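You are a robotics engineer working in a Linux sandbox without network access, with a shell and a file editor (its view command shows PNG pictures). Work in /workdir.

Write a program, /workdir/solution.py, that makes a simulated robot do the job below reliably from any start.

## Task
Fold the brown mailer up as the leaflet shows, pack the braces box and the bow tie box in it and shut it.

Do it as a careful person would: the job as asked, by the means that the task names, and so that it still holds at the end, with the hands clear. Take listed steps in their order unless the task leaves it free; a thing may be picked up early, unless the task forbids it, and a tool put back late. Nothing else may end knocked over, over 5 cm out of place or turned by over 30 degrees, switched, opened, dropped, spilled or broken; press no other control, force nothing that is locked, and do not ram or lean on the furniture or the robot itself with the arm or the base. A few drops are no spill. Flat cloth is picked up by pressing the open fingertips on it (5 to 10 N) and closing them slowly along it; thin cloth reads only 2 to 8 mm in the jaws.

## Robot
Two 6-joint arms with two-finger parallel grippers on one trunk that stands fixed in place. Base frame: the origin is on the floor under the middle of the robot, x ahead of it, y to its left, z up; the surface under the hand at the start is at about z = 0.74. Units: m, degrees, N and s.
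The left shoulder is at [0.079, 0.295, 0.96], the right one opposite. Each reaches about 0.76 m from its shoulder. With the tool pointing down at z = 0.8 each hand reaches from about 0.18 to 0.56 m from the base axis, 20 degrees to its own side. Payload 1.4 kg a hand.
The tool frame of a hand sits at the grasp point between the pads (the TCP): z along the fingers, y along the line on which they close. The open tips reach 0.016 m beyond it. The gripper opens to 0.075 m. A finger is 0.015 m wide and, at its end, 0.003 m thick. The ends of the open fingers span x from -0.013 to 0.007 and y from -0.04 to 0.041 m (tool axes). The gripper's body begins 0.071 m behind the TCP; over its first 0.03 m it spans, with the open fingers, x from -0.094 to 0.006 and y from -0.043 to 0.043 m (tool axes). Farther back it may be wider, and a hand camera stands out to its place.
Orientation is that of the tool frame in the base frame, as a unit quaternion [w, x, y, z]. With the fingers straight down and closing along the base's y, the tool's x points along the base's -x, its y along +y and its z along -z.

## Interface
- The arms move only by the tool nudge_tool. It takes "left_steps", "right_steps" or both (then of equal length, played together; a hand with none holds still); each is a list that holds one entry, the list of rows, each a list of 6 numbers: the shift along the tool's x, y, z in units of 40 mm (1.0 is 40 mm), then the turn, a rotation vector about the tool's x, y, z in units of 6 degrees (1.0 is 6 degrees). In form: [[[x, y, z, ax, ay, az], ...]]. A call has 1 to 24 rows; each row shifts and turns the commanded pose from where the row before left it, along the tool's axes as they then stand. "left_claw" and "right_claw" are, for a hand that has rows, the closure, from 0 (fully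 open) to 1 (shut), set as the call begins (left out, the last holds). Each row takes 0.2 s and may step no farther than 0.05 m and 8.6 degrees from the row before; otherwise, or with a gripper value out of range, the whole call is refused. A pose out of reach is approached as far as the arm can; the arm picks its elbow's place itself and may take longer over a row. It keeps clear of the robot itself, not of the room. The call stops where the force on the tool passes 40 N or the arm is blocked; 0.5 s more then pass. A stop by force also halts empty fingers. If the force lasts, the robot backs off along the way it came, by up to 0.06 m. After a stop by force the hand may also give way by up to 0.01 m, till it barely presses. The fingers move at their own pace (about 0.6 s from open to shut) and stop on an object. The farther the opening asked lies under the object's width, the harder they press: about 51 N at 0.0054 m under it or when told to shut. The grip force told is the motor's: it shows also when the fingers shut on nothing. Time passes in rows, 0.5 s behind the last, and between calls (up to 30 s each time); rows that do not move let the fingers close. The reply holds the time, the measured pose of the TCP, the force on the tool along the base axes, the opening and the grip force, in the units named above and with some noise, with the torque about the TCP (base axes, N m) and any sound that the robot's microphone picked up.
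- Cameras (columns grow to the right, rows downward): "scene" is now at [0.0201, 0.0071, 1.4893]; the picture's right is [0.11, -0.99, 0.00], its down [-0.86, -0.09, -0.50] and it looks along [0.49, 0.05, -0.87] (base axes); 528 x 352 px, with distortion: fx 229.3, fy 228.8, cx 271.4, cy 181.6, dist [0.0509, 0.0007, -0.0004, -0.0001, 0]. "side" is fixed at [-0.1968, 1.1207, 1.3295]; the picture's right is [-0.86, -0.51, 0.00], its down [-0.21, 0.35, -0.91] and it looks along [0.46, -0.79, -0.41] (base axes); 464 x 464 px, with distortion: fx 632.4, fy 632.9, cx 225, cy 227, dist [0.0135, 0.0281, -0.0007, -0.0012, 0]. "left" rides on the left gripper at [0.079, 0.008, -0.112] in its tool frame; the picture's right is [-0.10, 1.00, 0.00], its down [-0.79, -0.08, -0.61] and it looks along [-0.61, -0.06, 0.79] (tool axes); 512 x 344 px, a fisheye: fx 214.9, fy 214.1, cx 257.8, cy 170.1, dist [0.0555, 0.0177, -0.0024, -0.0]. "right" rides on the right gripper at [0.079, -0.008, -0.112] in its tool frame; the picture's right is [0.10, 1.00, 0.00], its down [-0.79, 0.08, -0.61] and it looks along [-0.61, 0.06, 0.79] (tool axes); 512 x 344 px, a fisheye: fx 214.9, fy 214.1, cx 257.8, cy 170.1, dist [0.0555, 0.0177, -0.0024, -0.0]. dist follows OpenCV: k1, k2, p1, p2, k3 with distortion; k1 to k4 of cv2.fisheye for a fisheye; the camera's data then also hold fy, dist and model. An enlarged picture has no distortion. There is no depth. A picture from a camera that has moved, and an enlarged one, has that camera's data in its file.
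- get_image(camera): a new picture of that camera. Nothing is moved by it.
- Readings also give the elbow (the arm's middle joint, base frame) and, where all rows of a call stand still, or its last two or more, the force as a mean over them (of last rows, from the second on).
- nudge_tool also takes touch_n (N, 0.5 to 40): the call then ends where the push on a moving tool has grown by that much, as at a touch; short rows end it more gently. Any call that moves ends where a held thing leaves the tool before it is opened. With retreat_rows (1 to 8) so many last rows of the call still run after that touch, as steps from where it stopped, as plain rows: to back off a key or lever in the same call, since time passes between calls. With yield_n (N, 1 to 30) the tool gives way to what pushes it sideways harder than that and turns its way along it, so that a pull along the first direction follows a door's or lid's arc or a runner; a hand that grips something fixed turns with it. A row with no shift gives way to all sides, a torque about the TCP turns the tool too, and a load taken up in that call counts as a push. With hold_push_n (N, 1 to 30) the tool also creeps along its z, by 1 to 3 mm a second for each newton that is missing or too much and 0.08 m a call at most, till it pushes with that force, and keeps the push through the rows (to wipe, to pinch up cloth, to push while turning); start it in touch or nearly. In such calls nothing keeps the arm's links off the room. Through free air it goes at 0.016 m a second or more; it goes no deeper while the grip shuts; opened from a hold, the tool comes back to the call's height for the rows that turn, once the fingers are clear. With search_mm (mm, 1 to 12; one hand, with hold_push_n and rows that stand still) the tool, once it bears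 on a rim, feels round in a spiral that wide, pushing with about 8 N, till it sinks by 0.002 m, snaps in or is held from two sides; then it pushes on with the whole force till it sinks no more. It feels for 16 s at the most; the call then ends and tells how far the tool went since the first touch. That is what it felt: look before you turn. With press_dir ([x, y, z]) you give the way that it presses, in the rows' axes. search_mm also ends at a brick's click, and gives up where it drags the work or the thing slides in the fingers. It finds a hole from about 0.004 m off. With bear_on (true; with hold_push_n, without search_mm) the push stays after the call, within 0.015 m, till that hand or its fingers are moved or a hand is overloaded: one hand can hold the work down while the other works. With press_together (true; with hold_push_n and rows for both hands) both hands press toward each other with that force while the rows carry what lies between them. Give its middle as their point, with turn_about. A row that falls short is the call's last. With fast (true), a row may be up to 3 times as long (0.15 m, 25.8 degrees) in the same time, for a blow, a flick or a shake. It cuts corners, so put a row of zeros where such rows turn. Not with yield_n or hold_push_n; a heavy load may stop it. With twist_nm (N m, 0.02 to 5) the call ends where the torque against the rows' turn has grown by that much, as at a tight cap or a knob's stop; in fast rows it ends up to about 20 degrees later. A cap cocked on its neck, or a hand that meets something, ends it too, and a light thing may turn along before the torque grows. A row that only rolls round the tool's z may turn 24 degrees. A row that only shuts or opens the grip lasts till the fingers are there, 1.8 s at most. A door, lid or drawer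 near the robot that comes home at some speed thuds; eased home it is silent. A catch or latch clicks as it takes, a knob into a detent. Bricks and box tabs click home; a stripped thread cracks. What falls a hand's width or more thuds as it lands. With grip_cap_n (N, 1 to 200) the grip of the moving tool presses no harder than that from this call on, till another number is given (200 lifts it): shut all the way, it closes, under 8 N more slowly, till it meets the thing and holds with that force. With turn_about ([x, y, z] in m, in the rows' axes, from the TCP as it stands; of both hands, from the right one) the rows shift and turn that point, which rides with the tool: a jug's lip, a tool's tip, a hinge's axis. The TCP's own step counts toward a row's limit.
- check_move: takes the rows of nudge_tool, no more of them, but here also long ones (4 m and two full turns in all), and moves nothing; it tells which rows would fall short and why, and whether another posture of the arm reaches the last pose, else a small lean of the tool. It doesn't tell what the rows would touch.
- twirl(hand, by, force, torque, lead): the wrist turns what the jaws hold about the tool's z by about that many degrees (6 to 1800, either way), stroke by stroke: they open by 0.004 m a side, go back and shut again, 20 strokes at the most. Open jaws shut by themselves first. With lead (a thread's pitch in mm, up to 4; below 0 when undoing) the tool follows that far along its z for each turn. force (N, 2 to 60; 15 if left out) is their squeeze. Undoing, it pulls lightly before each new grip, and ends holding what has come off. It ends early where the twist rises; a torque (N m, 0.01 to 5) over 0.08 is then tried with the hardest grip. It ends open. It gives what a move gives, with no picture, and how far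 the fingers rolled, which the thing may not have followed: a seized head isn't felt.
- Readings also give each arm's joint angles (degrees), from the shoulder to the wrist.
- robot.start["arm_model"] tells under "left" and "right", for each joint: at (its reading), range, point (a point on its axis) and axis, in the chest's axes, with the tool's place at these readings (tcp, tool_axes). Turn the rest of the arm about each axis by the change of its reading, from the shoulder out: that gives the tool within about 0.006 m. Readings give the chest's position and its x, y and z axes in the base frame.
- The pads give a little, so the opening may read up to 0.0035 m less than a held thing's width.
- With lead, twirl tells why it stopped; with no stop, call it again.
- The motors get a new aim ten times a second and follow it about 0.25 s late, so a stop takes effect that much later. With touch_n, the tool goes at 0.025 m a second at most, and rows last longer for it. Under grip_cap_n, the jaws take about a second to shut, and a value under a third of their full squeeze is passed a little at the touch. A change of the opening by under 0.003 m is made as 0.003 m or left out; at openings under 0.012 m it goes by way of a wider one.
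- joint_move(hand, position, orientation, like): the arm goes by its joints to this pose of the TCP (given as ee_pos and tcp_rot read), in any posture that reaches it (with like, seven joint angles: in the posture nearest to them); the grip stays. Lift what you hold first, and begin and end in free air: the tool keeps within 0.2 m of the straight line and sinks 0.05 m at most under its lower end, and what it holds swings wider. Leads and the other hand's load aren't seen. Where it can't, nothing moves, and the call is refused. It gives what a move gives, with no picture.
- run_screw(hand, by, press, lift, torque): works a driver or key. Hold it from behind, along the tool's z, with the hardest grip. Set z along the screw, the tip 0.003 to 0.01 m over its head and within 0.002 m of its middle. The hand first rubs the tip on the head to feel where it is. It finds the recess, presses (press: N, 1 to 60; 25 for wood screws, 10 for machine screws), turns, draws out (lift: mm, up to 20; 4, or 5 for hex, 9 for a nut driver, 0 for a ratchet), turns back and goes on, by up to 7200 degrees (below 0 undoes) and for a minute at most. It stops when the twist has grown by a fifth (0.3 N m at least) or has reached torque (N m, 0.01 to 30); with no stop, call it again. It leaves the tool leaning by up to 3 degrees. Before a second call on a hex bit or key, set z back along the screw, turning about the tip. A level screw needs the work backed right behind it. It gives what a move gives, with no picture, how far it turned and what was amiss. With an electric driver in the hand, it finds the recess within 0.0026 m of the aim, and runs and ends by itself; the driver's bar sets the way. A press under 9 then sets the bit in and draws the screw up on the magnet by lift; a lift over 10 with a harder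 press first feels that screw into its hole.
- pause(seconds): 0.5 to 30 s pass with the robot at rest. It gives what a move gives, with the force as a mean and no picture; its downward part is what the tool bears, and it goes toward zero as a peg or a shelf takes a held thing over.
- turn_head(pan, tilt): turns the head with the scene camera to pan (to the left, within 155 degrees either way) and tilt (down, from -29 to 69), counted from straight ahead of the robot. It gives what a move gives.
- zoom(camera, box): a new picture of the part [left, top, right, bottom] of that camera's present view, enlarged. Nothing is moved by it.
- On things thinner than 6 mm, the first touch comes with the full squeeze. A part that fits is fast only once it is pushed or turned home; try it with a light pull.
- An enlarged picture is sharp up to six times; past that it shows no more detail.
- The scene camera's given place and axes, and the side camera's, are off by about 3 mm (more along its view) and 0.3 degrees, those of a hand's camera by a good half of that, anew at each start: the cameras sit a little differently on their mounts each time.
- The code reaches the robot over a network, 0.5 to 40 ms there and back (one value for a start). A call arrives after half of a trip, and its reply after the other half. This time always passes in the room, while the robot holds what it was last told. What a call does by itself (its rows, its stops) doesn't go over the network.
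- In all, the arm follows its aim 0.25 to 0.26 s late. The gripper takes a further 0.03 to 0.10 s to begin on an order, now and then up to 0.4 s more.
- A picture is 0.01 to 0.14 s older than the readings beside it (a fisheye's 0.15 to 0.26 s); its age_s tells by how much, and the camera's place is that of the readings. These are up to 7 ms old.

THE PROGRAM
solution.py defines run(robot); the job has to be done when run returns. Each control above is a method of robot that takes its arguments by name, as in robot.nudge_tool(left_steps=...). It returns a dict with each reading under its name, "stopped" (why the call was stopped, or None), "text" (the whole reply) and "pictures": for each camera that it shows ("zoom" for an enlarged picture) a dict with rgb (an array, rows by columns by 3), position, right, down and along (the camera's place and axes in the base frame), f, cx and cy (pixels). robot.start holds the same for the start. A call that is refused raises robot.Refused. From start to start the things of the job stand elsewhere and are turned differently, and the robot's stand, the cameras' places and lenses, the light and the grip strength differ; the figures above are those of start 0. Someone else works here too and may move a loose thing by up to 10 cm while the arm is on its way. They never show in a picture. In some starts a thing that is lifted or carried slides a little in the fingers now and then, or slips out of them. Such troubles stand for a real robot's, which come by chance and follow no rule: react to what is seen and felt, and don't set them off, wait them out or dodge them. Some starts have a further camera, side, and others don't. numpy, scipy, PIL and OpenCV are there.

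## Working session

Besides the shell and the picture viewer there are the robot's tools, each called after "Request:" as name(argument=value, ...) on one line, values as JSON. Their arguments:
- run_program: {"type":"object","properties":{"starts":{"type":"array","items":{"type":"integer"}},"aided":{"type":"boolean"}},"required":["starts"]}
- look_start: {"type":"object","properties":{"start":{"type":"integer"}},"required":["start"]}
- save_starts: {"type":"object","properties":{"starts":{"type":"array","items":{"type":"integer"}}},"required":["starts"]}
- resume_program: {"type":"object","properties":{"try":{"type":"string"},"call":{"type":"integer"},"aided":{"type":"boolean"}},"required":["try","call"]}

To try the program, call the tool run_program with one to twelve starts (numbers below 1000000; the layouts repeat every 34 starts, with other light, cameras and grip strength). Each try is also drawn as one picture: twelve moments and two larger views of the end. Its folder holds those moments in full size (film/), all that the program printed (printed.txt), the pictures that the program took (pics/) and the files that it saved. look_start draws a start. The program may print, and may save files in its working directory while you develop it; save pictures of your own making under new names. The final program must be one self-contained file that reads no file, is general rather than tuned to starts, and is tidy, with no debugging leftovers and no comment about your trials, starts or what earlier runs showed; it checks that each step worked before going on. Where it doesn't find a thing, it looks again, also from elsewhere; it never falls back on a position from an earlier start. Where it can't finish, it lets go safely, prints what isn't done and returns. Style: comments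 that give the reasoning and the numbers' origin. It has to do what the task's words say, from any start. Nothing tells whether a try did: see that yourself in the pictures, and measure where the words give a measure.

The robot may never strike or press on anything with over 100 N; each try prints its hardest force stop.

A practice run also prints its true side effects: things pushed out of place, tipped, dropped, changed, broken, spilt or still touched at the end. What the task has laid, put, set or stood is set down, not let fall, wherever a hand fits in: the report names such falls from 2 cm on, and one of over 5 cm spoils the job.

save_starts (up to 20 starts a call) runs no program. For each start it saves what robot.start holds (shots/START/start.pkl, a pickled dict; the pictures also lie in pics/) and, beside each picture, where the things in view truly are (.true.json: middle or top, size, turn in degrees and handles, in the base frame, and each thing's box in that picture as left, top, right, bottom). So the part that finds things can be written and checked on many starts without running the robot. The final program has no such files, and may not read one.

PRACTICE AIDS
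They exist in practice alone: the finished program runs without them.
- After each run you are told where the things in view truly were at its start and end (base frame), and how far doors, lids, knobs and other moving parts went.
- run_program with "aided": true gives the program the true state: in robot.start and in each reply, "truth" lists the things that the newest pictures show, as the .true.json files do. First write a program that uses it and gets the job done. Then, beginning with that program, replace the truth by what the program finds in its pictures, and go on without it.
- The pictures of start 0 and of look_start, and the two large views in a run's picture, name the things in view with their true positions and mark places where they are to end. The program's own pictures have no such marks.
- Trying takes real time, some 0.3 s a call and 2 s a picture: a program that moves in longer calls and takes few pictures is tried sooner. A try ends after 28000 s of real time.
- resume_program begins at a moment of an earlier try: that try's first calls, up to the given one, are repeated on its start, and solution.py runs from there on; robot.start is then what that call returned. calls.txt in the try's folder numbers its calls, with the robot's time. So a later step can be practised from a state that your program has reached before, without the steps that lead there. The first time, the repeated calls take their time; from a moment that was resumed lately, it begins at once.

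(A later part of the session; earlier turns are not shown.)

```bash
cd /workdir; cat src/job.py
```

```text
from see import *
# ---
SIDE = {"left": -1, "right": 1}  # the sign of each hand's side in the mailer's frame
OTHER = {"left": "right", "right": "left"}
DOWN = np.diag([-1.0, 1.0, -1.0])
BALANCE = Pose((0, 45, 0))  # the point of the flat blank about which it needs least room to turn
# Where a finger may press on the blank's right half, at least 25 mm inside its outline.
FINGER_SPOTS = [(0, -80), (60, -85), (110, -80), (50, 0), (100, 0), (140, 0), (185, 0), (50, 85), (110, 80), (0, 150),
                (50, 150), (100, 175), (40, 200), (40, 245)]
CREASE_RANGES = {"front": (0, 110), "back": (0, 110), "lid": (-70, 100), "tuck": (-10, 110), "ear": (-60, 110),
                 "wing": (-20, 120), "outer wall": (0, 100), "wall top": (0, 100), "inner wall": (0, 110)}


def plan_cells(points):
    return np.round((points[:, :2] - PLAN[0, 0]) / GRID).astype(np.int32)[:, ::-1].copy()


class Job:
    def __init__(self, robot):
        self.hands, self.folds, self.scene_error, self.goods = Hands(robot), {}, Pose(), {}
        self.arms, self.series, self.locked = self.hands.arms, [], set()
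        self.near, self.far = 300, 620  # the free part of the table, until it has been measured

    def rest(self, *hands):
        for hand in hands or HANDS:
            self.hands.jump(hand, self.leaning(hand, vec(300, -440 * SIDE[hand], 1000), 20))

    def leaning(self, hand, tip, lean):
        """The pose with the finger ends at this place in which the tool leans toward its own shoulder."""
        away = tip - self.arms[hand].points[0]
        R = rot(np.degrees(np.arctan2(away[1], away[0])) * UP) @ rot((0, -lean, 0)) @ DOWN
        return Pose(tip - R @ TIP, R)

    def scene(self, around=None, radius=0):
        """A picture from the head, enlarged to this radius around a point if one is given."""
        if around is None:
            self.wide = cam = Camera(self.hands.call("get_image", camera="scene")["pictures"]["scene"])
        else:
            (u, v), (rows, columns) = self.wide.project(around)[0], self.wide.green.shape
            r = radius * self.wide.f[0] / np.linalg.norm(around - self.wide.pose.p)
            window = np.clip([u - 1.3 * r, v - r, u + 1.3 * r, v + r], 0, [columns, rows] * 2)
            cam = Camera(self.hands.call("zoom", camera="scene", box=window.tolist())["pictures"]["zoom"])
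        cam.pose = self.scene_error * cam.pose
        return cam

    def track(self, *creases):
        """Measures where the mailer is now, and the angles of the creases named."""
        cam = self.scene(self.box * (0, 50, 30), 250)
        ranges = {c: next(r for name, r in CREASE_RANGES.items() if c.endswith(name)) for c in creases}
        self.box, angles = MailerFit(cam, self.near, self.far).measure(self.folds, self.box, ranges)
        self.folds.update(angles)
        DUMP(self, cam, angles)  # DEV

    def survey(self):
        """Finds the blank, the goods and the free part of the table."""
        self.rest()
        self.hands.call("turn_head", pan=0, tilt=60)
        self.find_blank()
        for name in GOODS:
            self.find_goods(name)
        cam = self.wide
        things = [cam.cover(mailer_shape({}), self.box)] + [cam.cover(goods_shape(n), p) for n, p in self.goods.items()]
        free = cam.plan(np.maximum(cam.table, cv2.dilate(sum(things), np.ones((7, 7)))), TABLE) > 0.5
        self.free = cv2.morphologyEx(free.astype(np.uint8), cv2.MORPH_OPEN, np.ones((5, 5)))
        x, y = PLAN.transpose(2, 0, 1)
        self.near = np.percentile(np.where(self.free, x, 1000).min(0)[abs(y[0]) < 400], 70)
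        self.far = np.percentile(np.where(self.free, x, 0).max(0)[abs(y[0]) < 260], 10)
        log('  near', self.near, 'far', self.far)  # DEV

    def find_blank(self):
        score, self.box = self.scene().search("mailer", mailer_shape({}))
        self.track()

    def find_goods(self, name, cam=None):
        cam, shape = cam or self.scene(), goods_shape(name)
        score, pose = cam.search(name, shape)
        self.goods[name] = cam.fit(name, shape, pose)
        log('  goods', name, round(score, 2), self.goods[name].p, round(self.goods[name].yaw))  # DEV
        return score > 0.25

    def viewpoints(self, arm, count):
        """Poses over the blank from which the hand's camera sees it, as unlike each other as can be."""
        found = []
        for dx, dy in ((-60, 60), (40, 60), (-60, -40), (40, -40), (0, 0)):
            for yaw in range(-160, 161, 40):
                for tilt in ((0, 0, 0), (0, 35, 0), (35, 0, 0), (-35, 0, 0), (0, -25, 0)):
                    pose = Pose(self.box.p + (dx, dy * arm.side, 110), rot(yaw * UP) @ DOWN @ rot(tilt))
                    eye, sight = pose * (79, 0, -112), pose.R @ (-0.61, 0, 0.79)
                    spot = eye + sight * (TABLE - eye[2]) / min(sight[2], -0.01)
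                    if (sight[2] < -0.55 and np.linalg.norm(spot - self.box * (0, 30, 0)) < 120
                            and (pose * (-44, 0, -190))[0] > 240 and arm.ease(pose) > 8):
                        found.append((arm.joints_for(pose, arm.first_guess(pose))[0], pose))
        spread = np.array([q for q, _ in found]) * (2, 2, 2, 1, 1, 0.5)
        chosen = [np.linalg.norm(spread - spread.mean(0), axis=1).argmin()]
        while len(chosen) < count:
            chosen.append(np.linalg.norm(spread[:, None] - spread[chosen], axis=2).min(1).argmax())
        return [found[i][1] for i in sorted(chosen, key=lambda i: found[i][0][5])]

    def calibrate(self):
        """Measures the arms' errors with the flat blank as the target, and ties the head's camera to them."""
        for _ in range(3):
            sights, before = [], self.box
            for hand, arm in self.arms.items():
                for pose in self.viewpoints(arm, 8):
                    self.hands.jump(hand, pose)
                    sight = self.hand_view(hand)
                    if sight.match(self.box):
                        sights.append(sight)
                self.rest(hand)
            self.find_blank()
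            log('  sights', [sum(s.arm is arm for s in sights) for arm in self.arms.values()])  # DEV
            if self.lies_at(before, 4, 1.5) and all(sum(s.arm is arm for s in sights) >= 4 for arm in self.arms.values()):
                break
        else:
            raise Stopped("the hands' cameras did not get a steady view of the blank")
        self.series.append((sights, self.box))
        box, misfit = calibrate(self.arms, self.series)
        log('  cal', round(misfit, 2), [len(s) for s, _ in self.series], box.p, box.yaw, T())  # DEV
        shift, self.box = box * self.box.inv(), box
        self.scene_error, self.goods = shift * self.scene_error, {n: shift * p for n, p in self.goods.items()}
        self.rest()

    def lies_at(self, goal, distance=12, angle=4):
        off = goal.inv() * self.box
        return np.hypot(*off.p[:2]) < distance and abs(off.yaw) < angle

    def way(self, hand, point, tilt=0, lean=0, yaw=0, roll=0, push=(0, 0, 0), finger=0):
        """A waypoint in the mailer's frame, given for the right hand and mirrored for the left.

        The tool stands on the point with its camera toward the robot. It then rolls about itself, leans toward the
        robot, tilts toward its own side and swings round toward the robot by yaw. finger is how far outward of the
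        middle of the jaws the spot lies that is put on the point.
        """
        s = SIDE[hand]
        R = self.box.R @ rot(-s * yaw * UP) @ rot((0, s * tilt, 0)) @ rot((lean, 0, 0)) @ axes(-UP, (s * sin(roll), -cos(roll), 0))
        tip = self.box * (vec(*point) * (s, 1, 1))
        return Pose(tip - R @ (TIP - (0, s * finger, 0)), R), self.box.R @ (vec(*push) * (s, 1, 1))

    def staging(self, hand, pose, back, up, out):
        """Poses in free air: behind and above this one, moved ahead or back to where the arm is most at ease, then outward."""
        poses = [(pose * Pose((0, 0, -back))).shifted((ahead, 0, up)) for ahead in (0, up / 2, -up / 2)]
        above = max(poses, key=lambda p: min(self.arms[hand].ease(p), 20))
        return [above] + [above.shifted((0, -out * SIDE[hand], 0))] * (out > 0)

    def approach(self, hand, way, gap=0, back=50, up=60, out=0):
        """Brings a hand from its rest to a waypoint, from behind and above."""
        *nearer, first = self.staging(hand, way[0], back, up, out)
        if abs(self.arms[hand].gap - gap) > 20:
            self.go(hand, self.arms[hand].aim, gap=gap, grip_cap_n=200)
        self.hands.jump(hand, first)
        self.go(hand, *nearer, way[0] * Pose((0, 0, -10)), way, gap=gap, grip_cap_n=200)

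    def withdraw(self, hand, back=50, up=60, out=0, **options):
        pose = self.arms[hand].aim
        self.go(hand, pose, pose * Pose((0, 0, -back)), *self.staging(hand, pose, back, up, out), **options)
        self.rest(hand)

    def go(self, hand, *ways, gap=None, **options):
        return self.hands.move({hand: list(ways)}, gaps={} if gap is None else {hand: gap}, **options)

    def hand_view(self, hand):
        self.hands.call("pause", seconds=0.5)
        return Sight(self.arms[hand], self.hands.call("get_image", camera=hand)["pictures"][hand])

    # ---- Sliding things about

    def slide(self, strokes):
        """Presses the finger ends on the first of their points and draws them through the others.

        Card grips the fingers no better than it grips the table (both about 0.45), so it follows them only by
        some 70 percent, and pressing harder than 7 N merely jams the leaning tool.
        """
        def way(hand, point, lift=0, push=(0, 0, 0)):
            reach = np.linalg.norm((point - self.arms[hand].points[0])[:2])
            return self.leaning(hand, point + lift * UP, np.interp(reach, (510, 620), (25, 45))), vec(*push)

        for hand, points in strokes.items():
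            self.hands.jump(hand, way(hand, points[0], 110)[0])
        self.hands.move({h: way(h, p[0], 12) for h, p in strokes.items()}, gaps=dict.fromkeys(strokes, 0))
        with suppress(Stopped):  # a jam only ends the stroke early
            self.hands.move({h: [way(h, p[0]), way(h, p[0], 0, -6 * UP)]
                             + [way(h, b, 0, 6 * (0.45 * unit(b - a + 1e-6) - UP)) for a, b in zip(p, p[1:])]
                             for h, p in strokes.items()}, step=10)
        self.hands.move({h: [self.arms[h].pose.shifted(z * UP) for z in (15, 110)] for h in strokes}, step=40)
        self.rest(*strokes)

    def can_slide(self, hand, points):
        """Which of these paths (paths by points by 3) a hand can follow with its tool leaning by 25 degrees."""
        away = (points - self.arms[hand].points[0])[..., :2]
        reach = np.linalg.norm(away, axis=-1)
        camera_x = points[..., 0] - 150 * away[..., 0] / reach
        return ((reach > 240) & (reach < 535) & (camera_x > 185) & (points[..., 0] > self.near + 15)).all(-1)

    def blank_strokes(self, goal):
        """The two fingers' paths that bring the blank farthest toward the goal."""
        spots = np.array([(s * x, y, CARD) for x, y in FINGER_SPOTS for s in (1, -1)])
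        here, there = self.box * BALANCE, goal * BALANCE
        best = 0, None
        for share in (1.35, 1, 0.7, 0.5, 0.35, 0.2):
            paths = np.stack([here.towards(there, t) * BALANCE.inv() * spots for t in np.linspace(0, share, 7)], 1)
            left, right = paths[self.can_slide("left", paths)], paths[self.can_slide("right", paths)]
            apart = left[:, None] - right
            span = np.linalg.norm(apart[:, :, 0], axis=-1)
            score = share * np.minimum(span, 330) * (apart[..., 1].min(-1) > 150)
            if score.size and score.max() > best[0]:
                i, j = np.unravel_index(score.argmax(), score.shape)
                best = score.max(), {"left": left[i], "right": right[j]}
        if best[1]:
            return best[1]
        paths = np.stack([here.shifted(t * (there.p - here.p)) * BALANCE.inv() * spots for t in np.linspace(0, 1, 4)], 1)
        for hand in HANDS:
            for path in sorted(paths[self.can_slide(hand, paths)], key=lambda p: np.linalg.norm(p[0] - here.p)):
                return {hand: path}
        raise Stopped("the blank lies out of reach")

    def work_place(self, most=420):
        """Lid away from the robot, the front wall (117 mm) on the table and the tuck flap (280 mm) short of the leaflet."""
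        return on_table(np.clip(min(max(self.near + 115, 372), self.far - 292), 330, most), 0, -90)

    def place_blank(self):
        goal = self.work_place()
        for _ in range(16):
            if self.lies_at(goal, 22, 8):
                return
            self.slide(self.blank_strokes(goal))
            self.find_blank()
        raise Stopped("the blank could not be slid to the working place")

    # ---- Carrying the goods

    def plan_carry(self, name, routes):
        """The easiest (hand, grasp in the box's frame, route) for the first route, a list of the box's poses, that has a fair one."""
        pose = self.goods[name]
        grasps = []
        for hand, arm in self.arms.items():
            for flip in (0, 180):
                for lean in (15, 0, 28, -15, 38, -28):
                    R = rot(flip * UP) @ rot((0, -lean, 0)) @ DOWN
                    grasp = Pose(5 * UP - R @ TIP, R)
                    ease = min(arm.ease((pose * grasp).shifted(z * UP)) for z in (0, 80))
                    if ease > 3:
                        grasps.append((min(ease, 15), lean, hand, grasp))
        for route in routes:
            rated = []
            for turned in (route, [stop * Pose(R=rot(180 * UP)) for stop in route]):
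                stops = [pose.towards(turned[0], t) for t in (0.25, 0.5, 0.75)] + turned
                rated += [(min(ease, *[self.arms[hand].ease(stop * grasp) for stop in stops]) - abs(lean - 15) / 20, hand, grasp, turned)
                          for ease, lean, hand, grasp in grasps]
            best = max(rated, key=lambda r: r[0], default=[0])
            if best[0] > 1:
                return best[1:]

    def pick(self, name, routes):
        for _ in range(5):
            plan = self.plan_carry(name, routes)
            if not plan:
                self.draw_nearer(name)
                continue
            hand, grasp, _ = plan
            before = self.goods[name]
            self.hands.jump(hand, (before * grasp).shifted(80 * UP))
            self.go(hand, self.arms[hand].aim, gap=75)
            seen = self.find_goods(name, self.hand_view(hand).cam)
            off = before.inv() * self.goods[name]
            if abs(wrap(off.yaw)) > 90:
                off = off * Pose(R=rot(180 * UP))
            if seen and np.linalg.norm(off.p) < 15 and abs(off.yaw) < 10:
                pose = before * off * grasp
                self.go(hand, pose.shifted(25 * UP))
                self.go(hand, pose, step=6, touch_n=10)
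                self.go(hand, self.arms[hand].aim, gap=0, grip_cap_n=20)
                log('  gap', self.arms[hand].gap)  # DEV
                if self.holds(hand, name):
                    return plan
                self.go(hand, self.arms[hand].aim, gap=75)
                self.go(hand, pose.shifted(80 * UP))
            self.rest(hand)
            self.find_goods(name)
        raise Stopped(f"the {name} could not be picked up")

    def draw_nearer(self, name):
        top = self.goods[name] * (0, 0, GOODS[name][2])
        hand = "left" if top[1] > 0 else "right"
        way = vec(420, -370 * SIDE[hand], top[2]) - top
        self.slide({hand: [top, top + unit(way) * min(110, np.linalg.norm(way))]})
        self.find_goods(name)

    def holds(self, hand, name):
        return abs(self.arms[hand].gap - GOODS[name][1] + 1.5) < 5

    def parking_spots(self, name):
        """Places for a box beside the work, clear of the blank's way there and of the other box, nearest first."""
        goal = self.work_place()
        taken = (self.free == 0).astype(np.uint8)
        taken[(abs(PLAN[..., 1]) < 310) & (PLAN[..., 0] < goal.p[0] + 300)] = 1
        solids = [(self.box * BALANCE).towards(goal * BALANCE, t) * BALANCE.inv() * plate
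                  for t in np.linspace(0, 1, 12) for plate in PLATES.values()]
        for solid in solids + [p * goods_shape(n)[0] for n, p in self.goods.items() if n != name]:
            cv2.fillConvexPoly(taken, cv2.convexHull(plan_cells(solid)), 1)
        room = GRID * cv2.distanceTransform(1 - taken, cv2.DIST_L2, 5)

        def clearance(pose):
            cells = plan_cells(pose * goods_shape(name)[0])
            return room[cells[:, 1].clip(0, len(room) - 1), cells[:, 0].clip(0, room.shape[1] - 1)].min()

        here = self.goods[name]
        if clearance(here) > 20:
            return []
        spots = [on_table(x, y, 0) for x in range(310, 500, 30) for y in range(-560, 561, 15)]
        spots.sort(key=lambda p: np.linalg.norm(p.p - here.p) + 20 * max(0, 35 - clearance(p)))
        return spots[:12]

    def carry(self, hand, name, *ways, **options):
        """Moves a box in the jaws; false where it was lost or met something."""
        return not self.go(hand, *ways, carrying=True, **options)["stopped"] and self.holds(hand, name)

    def park(self, name):
        for _ in range(4):
            spots = self.parking_spots(name)
            if not spots:
                return
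            hand, grasp, (_, target) = self.pick(name, [[spot.shifted(80 * UP), spot] for spot in spots])
            arm = self.arms[hand]
            if self.carry(hand, name, arm.aim.shifted(14 * UP), (target * grasp).shifted(14 * UP), step=20):
                self.go(hand, (target * grasp, -2 * UP), step=5)
            elif self.holds(hand, name):
                self.go(hand, arm.aim.shifted(-30 * UP), step=5, touch_n=6)
            self.go(hand, arm.aim, gap=75)
            self.go(hand, arm.aim.shifted(80 * UP))
            self.rest(hand)
            self.find_goods(name)
        raise Stopped(f"the {name} could not be put out of the way")
```

```bash
cd /workdir; cat src/fold.py
```

```text
from job import *
# ---
def on_panel(panel, point, folds):
    """Where a point of the flat blank's right half lies at these crease angles."""
    return panel_poses(folds)[panel] * point


class Folder(Job):
    def hold(self, hand, point, tilt, lean, roll=92, gap=0, force=28, height=CARD):
        """Presses the card on the table with the finger ends."""
        def way(z, force=0):
            return self.way(hand, (*point, height + z), tilt, lean, roll=roll, push=-force * UP)

        self.approach(hand, way(12), gap, back=113 - height, up=20)
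        self.go(hand, way(0), way(-2, force), step=5)
        log('  hold', self.finger_place(hand), self.arms[hand].force)  # DEV

    def release(self, hand):
        self.withdraw(hand, back=max(50, 860 - self.arms[hand].pose.p[2]), up=20)

    def wait(self, seconds):
        self.hands.call("pause", seconds=seconds)

    def finger_place(self, hand, finger=0):
        """Where the finger ends are in the mailer's frame, mirrored for the left hand; finger as in way."""
        s = SIDE[hand]
        return self.box.inv() * (self.arms[hand].pose * (TIP - (0, s * finger, 0))) * (s, 1, 1)

    def on_flap(self, hand, outer, bend, depth=28, lean=15, y=0):
        """The waypoint with a side flap's inner wall between the jaws, its outer wall raised and its top bent so far."""
        folds = {"right outer wall": outer, "right wall top": bend - min(bend / 2, 12), "right inner wall": min(bend / 2, 12)}
        return self.way(hand, on_panel("right inner wall", (217 - depth, y, CARD / 2), folds), 90 - outer - bend, lean)

    def scoop_side(self, hand):
        """Gets the edge of a side flap that lies flat between the jaws."""
        def edge(out, z, tilt=8, push=0, down=0):
            return self.way(hand, origin + (out, 0, z), tilt, 15 * ramp(tilt, 10, 55), push=(-push, 0, -down), finger=30)

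        origin = vec(217, 0, 0)
        self.approach(hand, edge(12, 15), gap=60)
        self.go(hand, edge(12, -6), step=4)
        origin[2] = self.finger_place(hand, 30)[2]
        for lift in range(2):
            self.go(hand, edge(8, 0, down=1.5), edge(-3, 0, push=4, down=1.5), step=2)
            origin[0] = self.finger_place(hand, 30)[0]
            self.go(hand, edge(0, 0, push=4.5), edge(-2, 26, 3, 4), step=3)
            log('  lifted', origin, T('ro', 'rt', 'ri', 'lo', 'lt', 'li'))  # DEV
            if not lift:
                self.go(hand, edge(0, 3, push=3), edge(8, 0), step=3)
        self.go(hand, edge(-4, 26, 30, 4), edge(-11, 26, 45, 2), edge(-28, 22, 55), step=4, turn=4)

    def pinch_side(self, hand, **grip):
        for _ in range(4):
            if self.folds.get(hand + " wall top", 0) < 10:
                self.scoop_side(hand)
            else:
                self.approach(hand, self.way(hand, (232, 0, 4), 55, 15, finger=30), gap=60)
                self.go(hand, self.way(hand, (189, 0, 4), 55, 15, finger=30), step=8)
            self.go(hand, self.on_flap(hand, 8, 27, **grip), gap=14, step=8)
            self.go(hand, self.on_flap(hand, 8, 27, **grip), gap=0, grip_cap_n=200)
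            log('  pinched', self.arms[hand].gap, T('ro', 'rt', 'ri', 'lo', 'lt', 'li'))  # DEV
            if 1 < self.arms[hand].gap < 4:
                return
            self.go(hand, self.arms[hand].aim, gap=24)
            self.withdraw(hand)
        raise Stopped(f"the {hand} side flap could not be picked up")

    def cock_side(self, hand):
        self.hold(OTHER[hand], (25, 5), 20, 3, force=18)
        self.pinch_side(hand)
        self.release(OTHER[hand])
        self.hold(OTHER[hand], (-132, 0), 40, 5)
        self.go(hand, *[self.on_flap(hand, 7, b) for b in (35, 50, 65)], step=8)
        self.wait(2)
        self.go(hand, *[self.on_flap(hand, 0, b) for b in (55, 35)], step=8)
        self.folds[hand + " wall top"] = 27
        self.let_go_side(hand)
        self.release(OTHER[hand])

    def let_go_side(self, hand):
        self.go(hand, self.arms[hand].aim, gap=10)
        self.go(hand, self.on_flap(hand, 0, 30))
        self.go(hand, self.on_flap(hand, 0, 30), gap=24)
        self.withdraw(hand)

    def start_wall(self, wall):
        """The left hand keeps the wall on the table while the right tips the floor up by its side flap."""
        s = 1 if wall == "back" else -1
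        grip = dict(lean=8 + 22 * s, y=10)

        def tipped(*angles):
            flat = self.on_flap("right", 0, 38, **grip)[0]
            return [turn_about(self.box * (0, s * 56.5, CARD / 2), self.box.R @ (-s * a, 0, 0)) * flat for a in angles]

        self.hold("left", (-10, s * 76), 20, 3)
        self.pinch_side("right", **grip)
        self.go("right", *tipped(*range(0, 65, 8)), step=10)
        self.wait(4)
        log('  tipped', T('F', 'B', 'lid', 'ro', 'rt', 'ri'))  # DEV
        self.go("right", *tipped(50, 38, 26), step=15)
        self.release("left")
        self.go("right", *tipped(12, 0), step=10)
        self.folds[wall] = 25
        self.let_go_side("right")

    def shift(self, hand, grip, goal):
        end = goal * self.box.inv() * grip
        self.go(hand, grip, grip.shifted(3.5 * UP), end.shifted(3.5 * UP), end, step=10, turn=2)
        self.box = goal

    def bring(self, goal):
        """Carries the mailer to a working place by its right side, be that still a flap or a wall by now."""
        for _ in range(3):
            if self.lies_at(goal):
                return
            if "right" in self.locked:
                self.grip_side("right")
                self.shift("right", self.on_side_wall("right", 42, 0, -14, 48)[0], goal)
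                self.let_go_wall("right")
            else:
                self.pinch_side("right")
                self.shift("right", self.on_flap("right", 0, 35)[0], goal)
                self.let_go_side("right")
            self.track()

    def fold_back(self):
        def behind(angle, force=0, out=0, radius=None):
            t, folds = ramp(angle, 32, 136), {"back": angle, "lid": 12 * ramp(angle, 30, 55) * (force > 0) * (radius is None)}
            push = rot((min(angle + 20, 168), 0, 0)) @ (force * UP)
            spot = on_panel("lid", (62 + out, 56.5 + (radius or 175 - 62 * t), -4), folds)
            return self.way("left", spot, 62 - 14 * t - out / 8, yaw=14 - 39 * t + out / 5, roll=20 * t - 20, push=push)

        start = self.folds["back"] - 8
        self.hold("right", (148, -5), 48, 0, gap=70)
        self.approach("left", behind(start, out=45))
        self.go("left", behind(start), *[behind(a, 2 + 2 * ramp(a, 100, 137)) for a in np.linspace(start + 8, 137, 12)], step=12)
        self.go("left", behind(132, 4, radius=80), behind(134, 7, radius=46), behind(145, 14, radius=46), behind(153, 22, radius=46), step=8)
        self.wait(13)
        log('  bent', self.finger_place('left'), self.arms['left'].force, T('B', 'lid', 'lw', 'rw', 'rbe', 'ro'))  # DEV
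        self.go("left", behind(135, radius=46), *[behind(a) for a in (115, 100, 85, 75)], behind(75, out=85), step=20)
        self.withdraw("left")
        self.release("right")
        self.folds.update({"back": 89, "left back ear": -22, "right back ear": -22})

    def fold_front(self):
        def behind(angle, force=0, radius=46):
            t = ramp(angle, 30, 137)
            spot = on_panel("front", (64, -56.5 - radius, -3), {"front": angle})
            return self.way("left", spot, 42 + 19 * t, yaw=55 - 25 * t, roll=140 - 135 * t, push=rot((-angle - 15, 0, 0)) @ (force * UP))

        self.hold("right", (8, 25), 22, 16, 105)
        self.approach("left", behind(8, radius=62), back=20, up=80)
        self.go("left", behind(8, radius=50), *[behind(a, 5 * ramp(a, 10, 40) + 2 * ramp(a, 100, 137)) for a in np.linspace(15, 137, 12)],
                behind(145, 14), behind(156, 22), step=6)
        self.wait(13)
        log('  bent', self.finger_place('left'), self.arms['left'].force, T('F', 'lfe', 'rfe'))  # DEV
        self.go("left", *[behind(a) for a in (135, 115, 95, 78)], step=15)
        self.withdraw("left", back=10, up=80)
        self.release("right")
        self.folds.update({"front": 87, "left front ear": -10, "right front ear": -10})

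    def fold_ear(self, hand, wall):
        ear, s = f"right {wall} ear", 1 if wall == "back" else -1
        first, last = {"front": ((41, 80, 12), (60, 10, 19)), "back": ((52, -20, 20), (57, 32, 0))}[wall]

        def behind(angle, force=0, out=0):
            frame = panel_poses({wall: self.folds[wall] + force, ear: angle})[ear]
            tilt, yaw, roll = first + (vec(*last) - first) * ramp(angle, 0, 135)
            return self.way(hand, frame * (89.8 + 37, s * (56.5 + 17), -3) + (out, 0, 0), tilt, 0, yaw, roll, frame.R @ (force * UP))

        self.approach(hand, behind(-45, out=32), back=25, up=50)
        self.go(hand, behind(-45), *[behind(a, 3.5 * ramp(a, -20, 10)) for a in np.linspace(-20, 142, 11)], step=8)
        self.wait(7)
        log('  bent', T(hand[0] + wall[0] + 'e', 'F', 'B'))  # DEV
        self.go(hand, *[behind(a) for a in (115, 90, 65)], step=12)
        self.withdraw(hand, back=40, up=50)
        self.folds[f"{hand} {wall} ear"], self.folds[wall] = 84, 81

    def straighten(self, hand, wall):
        """Pushing an ear past square has leant its wall outward, where the crease's friction keeps it."""
        s, stance, back = {"front": (-1, (48, 0, 85, 30), 20), "back": (1, (68, 0, -10, 10), 60)}[wall]

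        def behind(angle, out=0, force=0):
            frame = panel_poses({wall: angle})[wall]
            return self.way(hand, frame * (76 + out, s * (56.5 + 41), -5), *stance, frame.R @ (force * UP))

        self.approach(hand, behind(60, 25), back=back, up=55 - back / 2)
        self.go(hand, behind(60), behind(80, 0, 1), behind(95, 0, 3), step=6)
        log('  pushed', T('F', 'B'))  # DEV
        self.go(hand, behind(70), behind(70, 25), step=12)
        self.withdraw(hand, back=back, up=55 - back / 2)
        self.folds[wall] = 89

    def turn_ear(self, hand, wall):
        self.hold(OTHER[hand], (20, 32), 14, 24)
        self.fold_ear(hand, wall)
        if hand == "right":
            self.straighten(hand, wall)
        self.release(OTHER[hand])

    def raise_side(self, hand):
        grip = dict(lean=30, y=-12)
        if hand == "right":
            self.hold("left", (28, 28), 32, 20, force=20)
        else:
            self.grip_side("right", 21, 33)
        self.pinch_side(hand, **grip)
        self.go(hand, *[self.on_flap(hand, a, 30 - a / 4.5, **grip) for a in range(20, 81, 12)], step=10)
        self.wait(4)
        log('  raised', T(*[hand[0] + k for k in ('o', 't', 'i', 'fe', 'be')], 'F', 'B'))  # DEV
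        bend = self.folds.get(hand + " wall top", 0)
        self.go(hand, *[self.on_flap(hand, a, bend, **grip) for a in (60, 42)], step=12)
        self.go(hand, self.arms[hand].aim, gap=20)
        self.go(hand, self.on_flap(hand, 42, bend, depth=-25, **grip), step=15)
        log('  let go', T(*[hand[0] + k for k in ('o', 't', 'i', 'fe', 'be')], 'F', 'B'))  # DEV
        self.folds[hand + " outer wall"] = 42

    def roll_side(self, hand):
        def spot(outer, bend, radius, off=0):
            top = min(bend * 0.9, 92)
            frame = panel_poses({"right outer wall": outer, "right wall top": top, "right inner wall": bend - top})["right inner wall"]
            return frame * (161.1 + radius, 0, -off), frame.R @ UP

        def over(outer, bend, radius, gap, off=0, force=0):
            point, inward = spot(outer, bend, radius, off)
            tilt = np.interp(outer + bend, (40, 80, 180, 250), (56, 33, 20, 0))
            t = ramp(outer + bend, 115, 205)
            return self.way(hand, point + (0, 26 * t, 0), tilt, 33 + 17 * t, push=force * inward, finger=-gap / 2)

        outer, bend = self.folds[hand + " outer wall"], self.folds.get(hand + " wall top", 0)
        self.go(hand, over(outer, bend, 84, 20, 26), over(outer, bend, 32, 20, 18), over(55, 28, 32, 20, 3, 3), gap=20, step=12)
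        self.go(hand, *[over(o, b, 32, 62, 3, 3) for o, b in ((72, 34), (90, 40), (90, 55), (90, 72))], over(90, 90, 38, 62, 0, 4),
                gap=62, step=8)
        for bend in (100, 112, 124, 136, 148, 160):
            gap = 97 - spot(90, bend, 42)[0][0]
            self.go(hand, over(90, bend, 42, gap, 0, 3 * ramp(bend, 170, 100)), gap=gap, step=5)
        log('  rolled', T(*[hand[0] + k for k in ('o', 't', 'i', 'fe', 'be')], 'F', 'B'))  # DEV

    def lock_side(self, hand):
        def astride(gap, height=26, force=0):
            return self.way(hand, (96 - gap / 2, 26, height), 0, 50, push=-force * UP)

        k = [hand[0] + k for k in ('o', 't', 'i')]  # DEV
        clicks = self.hands.clicks
        self.go(hand, astride(26), gap=26, step=6)
        if hand == "left":
            self.let_go_wall("right")
        else:
            self.release("left")
        for gap in (21, 16, 12):
            self.go(hand, astride(gap), gap=gap, step=6)
        for squeeze in (8, 12, 6, 20):
            self.go(hand, astride(12, 22), gap=0, grip_cap_n=squeeze)
            self.wait(1)
            with suppress(Stopped):
                for force, gap in ((4, None), (10, None), (16, None), (22, None), (14, None), (14, 14)):
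                    if self.hands.clicks < clicks + 2:
                        self.go(hand, astride(12, 12, force), gap=gap, step=3)
                        log('  pressed', force, round(self.arms[hand].gap, 1), self.finger_place(hand), self.arms[hand].force, A(*k), T('F', 'B'), self.hands.clicks - clicks)  # DEV
            self.go(hand, astride(12, 22), step=5)
            if self.hands.clicks >= clicks + 2:
                self.locked.add(hand)
                break
        self.folds.update({f"{hand} {name}": 90 for name in ("outer wall", "wall top", "inner wall", "front ear", "back ear")})
        self.let_go_wall(hand)

    def fold_side(self, hand):
        self.raise_side(hand)
        self.roll_side(hand)
        self.lock_side(hand)

    def on_side_wall(self, hand, height=21, force=0, y=0, lean=33):
        return self.way(hand, (90.5, y, height), 0, lean, push=-force * UP)

    def grip_side(self, hand, height=42, lean=48):
        self.approach(hand, self.on_side_wall(hand, height, 0, -14, lean), gap=30, back=25, up=45, out=60)
        self.go(hand, self.arms[hand].aim, gap=0, grip_cap_n=200)
        self.go(hand, self.on_side_wall(hand, height, 15, -14, lean))
        log('  grip', self.arms[hand].gap, self.finger_place(hand), T())  # DEV

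    def let_go_wall(self, hand):
        self.go(hand, self.arms[hand].aim)
        self.go(hand, self.arms[hand].aim, gap=30)
        self.withdraw(hand, back=25, up=45, out=60)

    def fold_wing(self, hand):
        def behind(angle, force=0, out=0, gap=60):
            """The near finger behind the wing; the far one ends up behind the lid."""
            lid = self.folds.get("lid", 0) + np.interp(angle, (0, 30, 90, 127, 140), (0, 7, 2, -4, 0)) * (force > 0)
            frame = panel_poses({"back": 89, "lid": lid, "right wing": angle})["right wing"]
            pose, push = self.way(hand, frame * (82 + 36, 117.5 + 45, -2) + (out, 0, 0), 59, 0, -3, -90, frame.R @ (force * UP))
            return pose.shifted(self.box.R @ (0, gap / 2, 0)), push

        k = ('B', 'lid', 'tuck', hand[0] + 'w')  # DEV
        self.grip_side(OTHER[hand])
        self.approach(hand, behind(-25, out=35), gap=60, back=30, up=15)
        self.go(hand, behind(-25), *[behind(a, 1 + 3 * ramp(a, 0, 20)) for a in np.linspace(0, 127, 9)], step=8)
        log('  pushed', T(*k))  # DEV
        for angle, gap in ((137, 42), (147, 29), (160, 14)):
            self.go(hand, behind(angle, 2, gap=gap), gap=gap, step=5)
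            log('  ', gap, self.arms[hand].gap, self.finger_place(hand), T(*k))  # DEV
        self.wait(7)
        log('  bent', T(*k))  # DEV
        self.go(hand, behind(127), *[behind(a) for a in (100, 70)], gap=60, step=12)
        self.folds[hand + " wing"] = 94
        self.withdraw(hand, back=60, up=20)
        self.let_go_wall(OTHER[hand])

    def fold_tuck(self):
        def pinch(lid, tuck):
            frame = self.box * panel_poses({"back": 89, "lid": lid, "tuck": tuck})["tuck"]
            R = frame.R @ axes((-cos(54), -sin(54), 0), (sin(54), -cos(54), 0))
            return Pose(frame * (10, 227.2 + 33, CARD / 2) - R @ TIP, R)

        self.grip_side("left")
        self.approach("right", (pinch(0, 0), np.zeros(3)), gap=40, back=60, up=20)
        self.go("right", pinch(0, 0), gap=0, grip_cap_n=200)
        log('  pinched', self.arms["right"].gap, T('B', 'lid', 'tuck'))  # DEV
        self.go("right", *[pinch(-80 * ramp(a, 0, 110), a) for a in np.linspace(12, 146, 12)], step=10)
        log('  bent', T('B', 'lid', 'tuck', 'rw', 'lw'))  # DEV
        self.wait(7)
        log('  bent', T('B', 'lid', 'tuck', 'rw', 'lw'))  # DEV
        self.go("right", pinch(-70, 125), pinch(-58, 105), pinch(-45, 85), step=10)
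        self.go("right", pinch(-45, 85), gap=24)
        self.folds.update(lid=-45, tuck=85)
        self.withdraw("right", back=60, up=20)
        self.let_go_wall("left")
```

```bash
cd /workdir; cat src/pack.py; cat dev/harness.py; cat dev/trk.py dev/trk5.py; cat dev/S dev/L
```

```text
from fold import *
# ---
TRIES = 1


class Packer(Folder):
    def pack(self, name, height):
        for _ in range(4):
            self.find_goods(name)
            side = 230 * np.sign((self.box.inv() * self.goods[name].p)[0])
            stops = [(side, -15, 16), (side, -15, 82), (0, -15, 82), (0, 3, 82), (0, 3, height + 10), (0, 3, height + 1)]
            hand, grasp, route = self.pick(name, [[self.box * Pose(stop, rot((4, 0, 0))) for stop in stops]])
            arm, ways = self.arms[hand], [stop * grasp for stop in route]
            done = (self.carry(hand, name, arm.aim.shifted(16 * UP), *ways[:4], step=20)
                    and self.carry(hand, name, ways[4], (ways[5], -2 * UP), step=6))
            log('  down', done, hand, arm.gap, self.finger_place(hand), T(), R.T[name]['centre'], R.T[name]['tilt'])  # DEV
            self.go(hand, arm.aim, gap=GOODS[name][1] + 7)
            high = arm.aim.shifted((ways[3].p[2] + 20 - arm.aim.p[2]) * UP)
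            self.go(hand, high, *[way.shifted(20 * UP) for way in ways[2:0:-1] if abs(self.finger_place(hand)[0]) < 150], step=15)
            self.rest(hand)
            self.track()
            log('  packed', T(), R.T[name]['centre'], R.T[name]['tilt'], R.T[name]['yaw'])  # DEV
            if done:
                return
        raise Stopped(f"the {name} could not be packed")

    def fork(self, lid, radius, gap=75, lean=14, push=(0, 0, 0)):
        """The far finger behind the lid, the near one in front of the tuck flap."""
        frame = panel_poses({"back": 89, "lid": lid})["lid"]
        spot = frame * (5, 117.5 + radius, 0)
        if lid < lean:
            spot = frame * (5, 227.2, 0) + (109.7 - radius) * vec(0, sin(lean), -cos(lean))
        pose, push = self.way("right", spot, 15, lean, roll=90, push=push)
        return pose.shifted(self.box.R @ rot((0, 15, 0)) @ rot((lean, 0, 0)) @ (0, -gap / 2, 0)), push

    def close_lid(self):
        k = ('B', 'lid', 'tuck', 'rw', 'lw', 'F')  # DEV
        arm = self.arms["right"]
        self.hold("left", (88, -22), 42, 6, roll=0, force=24, height=64)
        handsnap("left", 's_hold', (-90, -20, 64), 50)  # DEV
        if self.finger_place("left")[2] < 48:
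            raise Stopped("the hand slipped off the side wall")
        pose, push = self.fork(self.folds["lid"] - 3, 92)
        self.approach("right", (pose.shifted(self.box.R @ (0, 10, 0)), push), gap=75, back=70, up=35)
        self.go("right", *[self.fork(lid, radius, 75, lean, (0, -2, -2 * sin(lid))) for lid, radius, lean in
                           ((-26, 85, 12), (0, 85, 8), (15, 88, 2), (30, 88, -2), (44, 84, -2), (50, 68, 5))], step=10)
        log('  over', T(*k), arm.force)  # DEV
        offset = np.zeros(3)
        for lid, radius, gap, lean, pull in ((50, 67, 58, 9, 1), (50, 66, 44, 14, 0), (59, 58, 44, 14, 0), (68, 52, 47, 12, 0),
                                             (73, 54, 54, 5, 0), (77, 54, 64, 0, 0), (82, 54, 75, -3, 0)):
            pose, push = self.fork(lid, radius, gap, lean, (0, -pull, -4))
            self.go("right", (pose.shifted(offset), push), gap=gap, step=6)
            miss = pose * TIP - arm.pose * TIP
            offset[:2] += 0.7 * miss[:2]
            log('  ', lid, T(*k), arm.force, round(arm.gap), miss)  # DEV
        self.release("left")
        self.go("right", self.fork(90, 54, 75, -5, -14 * UP), step=6)
        self.wait(3)
        self.folds.update(lid=90, tuck=90)
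        self.withdraw("right", back=30, up=70)
        self.track()
        snap('s_shut', 'scene', P=(0, 0, 60), rad=130)  # DEV
        log('  end', T(*k))  # DEV

    def clear_hands(self):
        """After a mishap: lets go and backs each hand out along its fingers, the one that holds the work down last."""
        for hand in sorted(HANDS, key=lambda h: -self.arms[h].push[2]):
            arm = self.arms[hand]
            if (arm.pose * TIP)[2] < TABLE + 240:
                self.hands.forget_aim(arm)
                if 1 < arm.gap < 60:
                    with suppress(Stopped):
                        self.go(hand, arm.aim, gap=arm.gap + 15)
                for step in (Pose((0, 0, -30)),) * 2:
                    with suppress(Stopped):
                        self.go(hand, arm.aim * step, step=10)
                for _ in range(3):
                    with suppress(Stopped):
                        self.go(hand, arm.aim.shifted(30 * UP))
            self.rest(hand)

    def achieve(self, aim, done, place, creases, step, *arguments):
        """Repeats a step at its working place until the creases that it moves are measured to be right."""
        for _ in range(TRIES):
            if done():
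                return
            try:
                if place:
                    self.bring(on_table(place, 0, -90))
                step(*arguments)
            except Stopped as trouble:
                log('  TROUBLE', trouble, where_from(trouble))  # DEV
                self.clear_hands()
            self.track(*creases)
        if not done():
            raise Stopped(f"could not {aim}")

    def bend(self, crease, least, place, others, step, *arguments):
        self.achieve(f"fold the {crease} to {least} degrees", lambda: self.folds.get(crease, 0) >= least,
                     place, [crease, *others], step, *arguments)

    def steps(self):
        near, far = self.work_place(372).p[0], self.work_place().p[0]
        yield "cock", self.bend, "right wall top", 18, None, [], self.cock_side, "right"
        yield "start_front", self.bend, "front", 17, far, [], self.start_wall, "front"
        yield "start_back", self.bend, "back", 17, near, ["right wall top"], self.start_wall, "back"
        yield "back", self.bend, "back", 84, near, ["lid", "left back ear", "right back ear"], self.fold_back
        yield "front", self.bend, "front", 82, 440, ["left front ear", "right front ear"], self.fold_front
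        for wall, place in (("front", 440), ("back", 372)):
            for hand in HANDS:
                yield f"ear_{hand}_{wall}", self.bend, f"{hand} {wall} ear", 76, place, [wall], self.turn_ear, hand, wall
        for hand in ("right", "left"):
            yield (f"side_{hand}", self.achieve, f"lock the {hand} wall", lambda: hand in self.locked, 372 if hand == "right" else 378,
                   [f"{hand} {part}" for part in ("outer wall", "wall top", "inner wall")], self.fold_side, hand)
        for hand in ("right", "left"):
            yield f"wing_{hand}", self.bend, f"{hand} wing", 86, 385, ["lid"], self.fold_wing, hand
        yield "tuck", self.bend, "tuck", 76, 384, ["lid", "left wing", "right wing"], self.fold_tuck
        yield "pack1", self.pack, "braces box", 3
        yield "pack2", self.pack, "bow tie box", 21
        yield "close", self.close_lid
import sys,os,pickle,re,builtins; sys.path[:0]=['/workdir/src','/workdir/dev']
import dbg
from dbg import log,Spy,start_no
from pack import *
def drive(robot,resume=None,until=None,extra=None,tries=1):
    """resume=(try,checkpoint); until: last step; extra: function of the job run after that"""
    r=Spy(robot); builtins.log=log; builtins.R=r
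    import pack; pack.TRIES=tries
    if resume:
        n,j=pickle.load(open(f'/workdir/runs/{resume[0]}/ck_{resume[1]}.pkl','rb')); r.n=n; j.hands.robot=r; j.__class__=Packer
        if not hasattr(j,'locked'): j.locked=set()
        if 'dry' in os.getcwd(): robot.load(j)
    else: j=Packer(r)
    builtins.J=j
    if 'dry' in os.getcwd():
        import drypatch; drypatch.patch(Job)
    def steps():
        skip=resume and (resume[2] if len(resume)>2 else resume[1])
        for name,*s in plan(j):
            if not skip: yield name,*s
            if name==skip: skip=None
            if name==until: break
        if extra: yield 'extra',extra,j
    for name,f,*a in steps():
        try: f(*a)
        except (Stopped,robot.Refused) as e:
            log('STOPPED',name,e,where_from(e))
            if 'dry' in os.getcwd(): print('STOPPED',name,e,where_from(e))
            return
        for ss,_ in getattr(j,'series',[]):
            for s_ in ss: s_.cam=None
        j.hands.robot=None; w=j.wide; j.wide=slim(w); pickle.dump((r.n,j),open(f'ck_{name}.pkl','wb')); j.hands.robot=r; j.wide=w
        log('==',name,'call',r.n,'t',round(r.last.get('time',0)))
def A(*ks): return ' '.join(f"{k}={R.a(k):.1f}" for k in ks if any(dbg.AB.get(n)==k for n in R.T))
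def handsnap(hand,name,P,rad):
    if 'dry' in os.getcwd(): return
    s=J.hand_view(hand); c=s.cam; P=J.box*vec(*P); u,v=c.project(P)[0]; r=rad*c.f[0]/np.linalg.norm(P-c.pose.p); H,W=c.rgb.shape[:2]
    p=R.zoom(camera=hand,box=[float(max(0,u-1.5*r)),float(max(0,v-r)),float(min(W,u+1.5*r)),float(min(H,v+r))])['pictures']['zoom']; cv2.imwrite(name+'.png',p['rgb'][:,:,::-1])
def T(*ks):
    t=R.T.get('brown mailer')
    return (f"[{t['centre'][0]*1000:.0f},{t['centre'][1]*1000:.0f},{t['centre'][2]*1000-741:.0f} y{t['yaw']:.0f} t{t['tilt']}] " if t else '')+' '.join(f"{k}={R.a(k):.0f}" for k in ks if any(dbg.AB.get(n)==k for n in R.T))
def snap(name,cam='side',P=(0,0,50),rad=170):
    if cam=='side' and 'side' not in R.start['pictures']: cam='scene'
    if 'dry' not in os.getcwd(): R.snap(cam,None if cam in HANDS else J.box*vec(*P),rad,name)
builtins.T=T; builtins.A=A; builtins.snap=snap
def cheat(j,off=(7.5,-3)):
    if 'dry' in os.getcwd(): return
    R.get_image(camera='scene'); t=R.T['brown mailer']; j.box=on_table(t['centre'][0]*1000+off[0],t['centre'][1]*1000+off[1],t['yaw'])
builtins.handsnap=handsnap
def DUMP(j,cam,angles={}):
    t=R.T.get('brown mailer')
    ab={n.replace('front wall','front').replace('back wall','back').replace('lid wing','wing').replace('tuck flap','tuck'):(n,k) for n,k in dbg.AB.items()}
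    log('  track',np.r_[j.box.p[:2],j.box.yaw],T(),' '.join(f"{ab[c][1]}={a:.0f}"+(f"/{R.T[ab[c][0]]['now']:.0f}" if ab[c][0] in R.T else '') for c,a in angles.items()))
    if not t: return
    pickle.dump(dict(rgb=cam.rgb,f=cam.f,centre=cam.centre,pose=cam.pose,box=j.box,folds=dict(j.folds),true=t,seen=list(R.seen),
        angles={n.replace('front wall','front').replace('back wall','back').replace('lid wing','wing').replace('tuck flap','tuck'):R.T[n]['now'] for n in R.T if n in dbg.AB},
        goods={n:R.T.get(n) for n in GOODS}),open(f'd_{R.n:03d}.pkl','wb'))
builtins.DUMP=DUMP

def slim(c):
    import copy; c=copy.copy(c); c.green_red=c.blue_red=c.table=c.looks_like=None; return c
import traceback
builtins.where_from=lambda e:[f'{x.name}:{x.lineno}' for x in traceback.extract_tb(e.__traceback__)][1:-1]
def recal(j): j.calibrate()
def plan(j):
    yield 'survey',j.survey
    yield 'calibrate',j.calibrate
    yield 'park1',j.park,'braces box'
    yield 'park2',j.park,'bow tie box'
    yield 'place',j.place_blank
    yield 'recal',j.calibrate
    yield from j.steps()
import os,sys,pickle,glob,time; sys.path[:0]=['/workdir/src']
from see import *
np.set_printoptions(precision=1,suppress=True,linewidth=200)
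CORNERS={n:np.vstack([np.c_[p[3],np.full(len(p[3]),z)] for z in (0,CARD)]) for n,p in PANELS.items()}
class View:
    def __init__(self,cam,near,lam=float(os.environ.get('LAM',1)),s0=float(os.environ.get('S0',0.2)),sref=0.25):
        self.cam=cam; self.lam,self.s0,self.sref=lam,s0,sref
        H,W=cam.green.shape
        self.xs=((np.arange(W)-cam.centre[0])/cam.f[0]).astype(np.float32); self.ys=((np.arange(H)-cam.centre[1])/cam.f[1]).astype(np.float32)[:,None]
        ray=cam.pose.R@np.stack(np.broadcast_arrays(self.xs,self.ys,1),1)
        x=cam.pose.p[0]+ray[:,0]*(TABLE-cam.pose.p[2])/ray[:,2]
        card=cam.looks_like['mailer']; blue=np.log(cam.blue_red/cam.green_red)
        own=np.median(blue[(card>0.9)&(x>near[0])&(x<near[1])&(abs(self.xs-self.xs.mean())<0.6*np.ptp(self.xs)/2)])
        card=card*ramp(blue-own,0.18,0.10)
        gain=np.where((x<near[0])|(x>near[1]),1,2)*card-1.5
        c=np.log(cam.rgb.astype(np.float32).sum(2)+24); g=lambda i,s:cv2.GaussianBlur(i,(0,0),s)
        self.gain=gain.ravel(); self.shade=g(c,0.6).ravel(); self.dashes=ramp(g(abs(g(c,0.6)-g(c,2)),1),0.03,0.10).ravel()
        self.layers=[0,self.gain+0.5]
    def faces(self,folds,pose):
        cam=self.cam; H,W=cam.green.shape
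        near,faces=np.zeros((H,W),np.float32),np.zeros((H,W),np.uint8)
        poses,base=panel_poses(folds),cam.pose.inv()*pose
        for i,(name,corners) in enumerate(CORNERS.items()):
            frame=base*poses[name]; P=frame*corners
            uv=cam.centre+cam.f*P[:,:2]/P[:,2:]
            (l,t),(r,b)=np.clip([uv.min(0),uv.max(0)+2],0,(W,H)).astype(int)
            if l==r or t==b: continue
            uv=(16*(uv-(l,t))).astype(np.int32); n=frame.R[:,2]
            k=len(P)//2; side=slice(k,None) if n@P[0]<0 else slice(k)
            mask=np.zeros((b-t,r-l),np.uint8)
            cv2.fillConvexPoly(mask,cv2.convexHull(uv),1,8,4); cv2.fillConvexPoly(mask,uv[side],2+i,8,4)
            a=(n/(n@P[side][0])).astype(np.float32)
            w=np.clip(a[0]*self.xs[l:r]+(a[1]*self.ys[t:b]+a[2]),np.float32(1/P[:,2].max()),np.float32(1/P[:,2].min()))
            front=(w>near[t:b,l:r])&(mask>0)
            np.copyto(near[t:b,l:r],w,where=front); np.copyto(faces[t:b,l:r],mask,where=front)
        return faces
    def cost(self,folds,pose):
        f=self.faces(folds,pose).ravel(); i=np.flatnonzero(f); f=f[i].astype(np.intp)
        c=self.shade[i]; mean=np.bincount(f,c)/(np.bincount(f)+1e-9)
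        r=(c-mean[f].astype(np.float32))/self.s0
        return -self.gain[i].sum()-self.lam*np.where(f==1,self.dashes[i],1/(1+r*r)).sum()
def load(f):
    d=pickle.load(open(f,'rb'))
    cam=Camera(dict(rgb=d['rgb'],f=d['f'][0],fy=d['f'][1],cx=d['centre'][0],cy=d['centre'][1],position=d['pose'].p/1000,right=d['pose'].R[:,0],down=d['pose'].R[:,1],along=d['pose'].R[:,2]))
    import os,re
    near=re.search(r'near ([\d.]+) far ([\d.]+)',open(os.path.dirname(f)+'/log.txt').read())
    return d,cam,[float(x) for x in near.groups()] if near else (250,700)
def nm(f,x,steps,sizes=(1,0.3)):
    x=np.array(x,float); steps=np.array(steps,float)
    for s in sizes:
        S=s*np.vstack([np.zeros(len(x)),np.eye(len(x))])
        r=minimize(lambda y:f(x+y*steps),S[0],method='Nelder-Mead',options=dict(initial_simplex=S,xatol=0.05,fatol=10)); x=x+r.x*steps
    return x
def overlay(v,folds,pose):
    f=v.faces(folds,pose); im=(255*(v.cam.rgb[:,:,::-1]/255.)**0.7).astype(np.uint8)
    im=cv2.resize(im,None,fx=2,fy=2,interpolation=cv2.INTER_CUBIC); f=cv2.resize(f,None,fx=2,fy=2,interpolation=cv2.INTER_NEAREST)
    e=(f!=np.roll(f,1,0))|(f!=np.roll(f,1,1)); im[e]=(im[e]*0.5+(0,127,0)).astype(np.uint8); return im
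if __name__=='__main__':
    ims=[]
    for f in sys.argv[1:]:
        d,cam,near=load(f); v=View(cam,near); t=d['true']; A=d['angles']
        t0=time.time(); x=nm(lambda x:v.cost(A,on_table(*x)),[1000*t['centre'][0],1000*t['centre'][1],t['yaw']],(6,6,2)); 
        print(f,x-[1000*t['centre'][0],1000*t['centre'][1],t['yaw']],time.time()-t0); t0=time.time(); v.cost(A,on_table(*x)); print(time.time()-t0)
        ims.append(overlay(v,A,on_table(*x))[120:620,130:930])
    cv2.imwrite('v/m.png',np.vstack([np.hstack(ims[i:i+2]) for i in range(0,len(ims),2)]))
from trk import *
ims=[]
for f in sys.argv[1:]:
    d,cam,near=load('runs/'+f); t=d['true']; A=d['angles']; v=MailerFit(cam,*near)
    if 'back' not in A: A['back']=89
    A={**d['folds'],**A}
    p,_=v.measure(A,d['box'],{}); print(f,p.p[:2]-d['box'].p[:2],round(v.cost(A,p)),round(v.cost(d['folds'],d['box'])),{k:round(a) for k,a in A.items() if k in('back','lid','tuck','left wing','right wing')})
    uv=cam.project(p*(0,30,70))[0]*2; sl=np.s_[max(0,int(uv[1])-210):int(uv[1])+170,int(uv[0])-200:int(uv[0])+200]
    raw=cv2.resize((255*(cam.rgb[:,:,::-1]/255.)**0.7).astype(np.uint8),None,fx=2,fy=2,interpolation=cv2.INTER_CUBIC)
    ims.append(np.vstack([cv2.resize(x[sl],(400,380)) for x in (raw,overlay(v,A,p),overlay(v,d['folds'],d['box']))]))
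cv2.imwrite('v/m.png',np.hstack(ims))
#!/bin/bash
# usage: S RUN regex  -> matching log lines of each start of that run
cd /workdir; for d in $(ls -d runs/$1_start* | sort -t t -k3 -n); do echo "[${d##*start}] $(grep -E '^==' $d/log.txt | tail -1 | cut -c4-) $(grep -E STOPPED $d/log.txt | cut -c1-200) $(grep -A40 Traceback $d/printed.txt | grep -E 'Error' | tail -1)"; [ -n "$2" ] && grep -E "$2" $d/log.txt | cut -c1-${W:-150}; done
exit 0
#!/bin/bash
cd /workdir; d=$(ls -d runs/* | sort -t/ -k2 -n | tail -1); cat $d/log.txt | cut -c1-${W:-220}; grep -A40 Traceback $d/printed.txt | grep -E "^  File|Error|Refused" | tail -6 | cut -c1-150
exit 0
```

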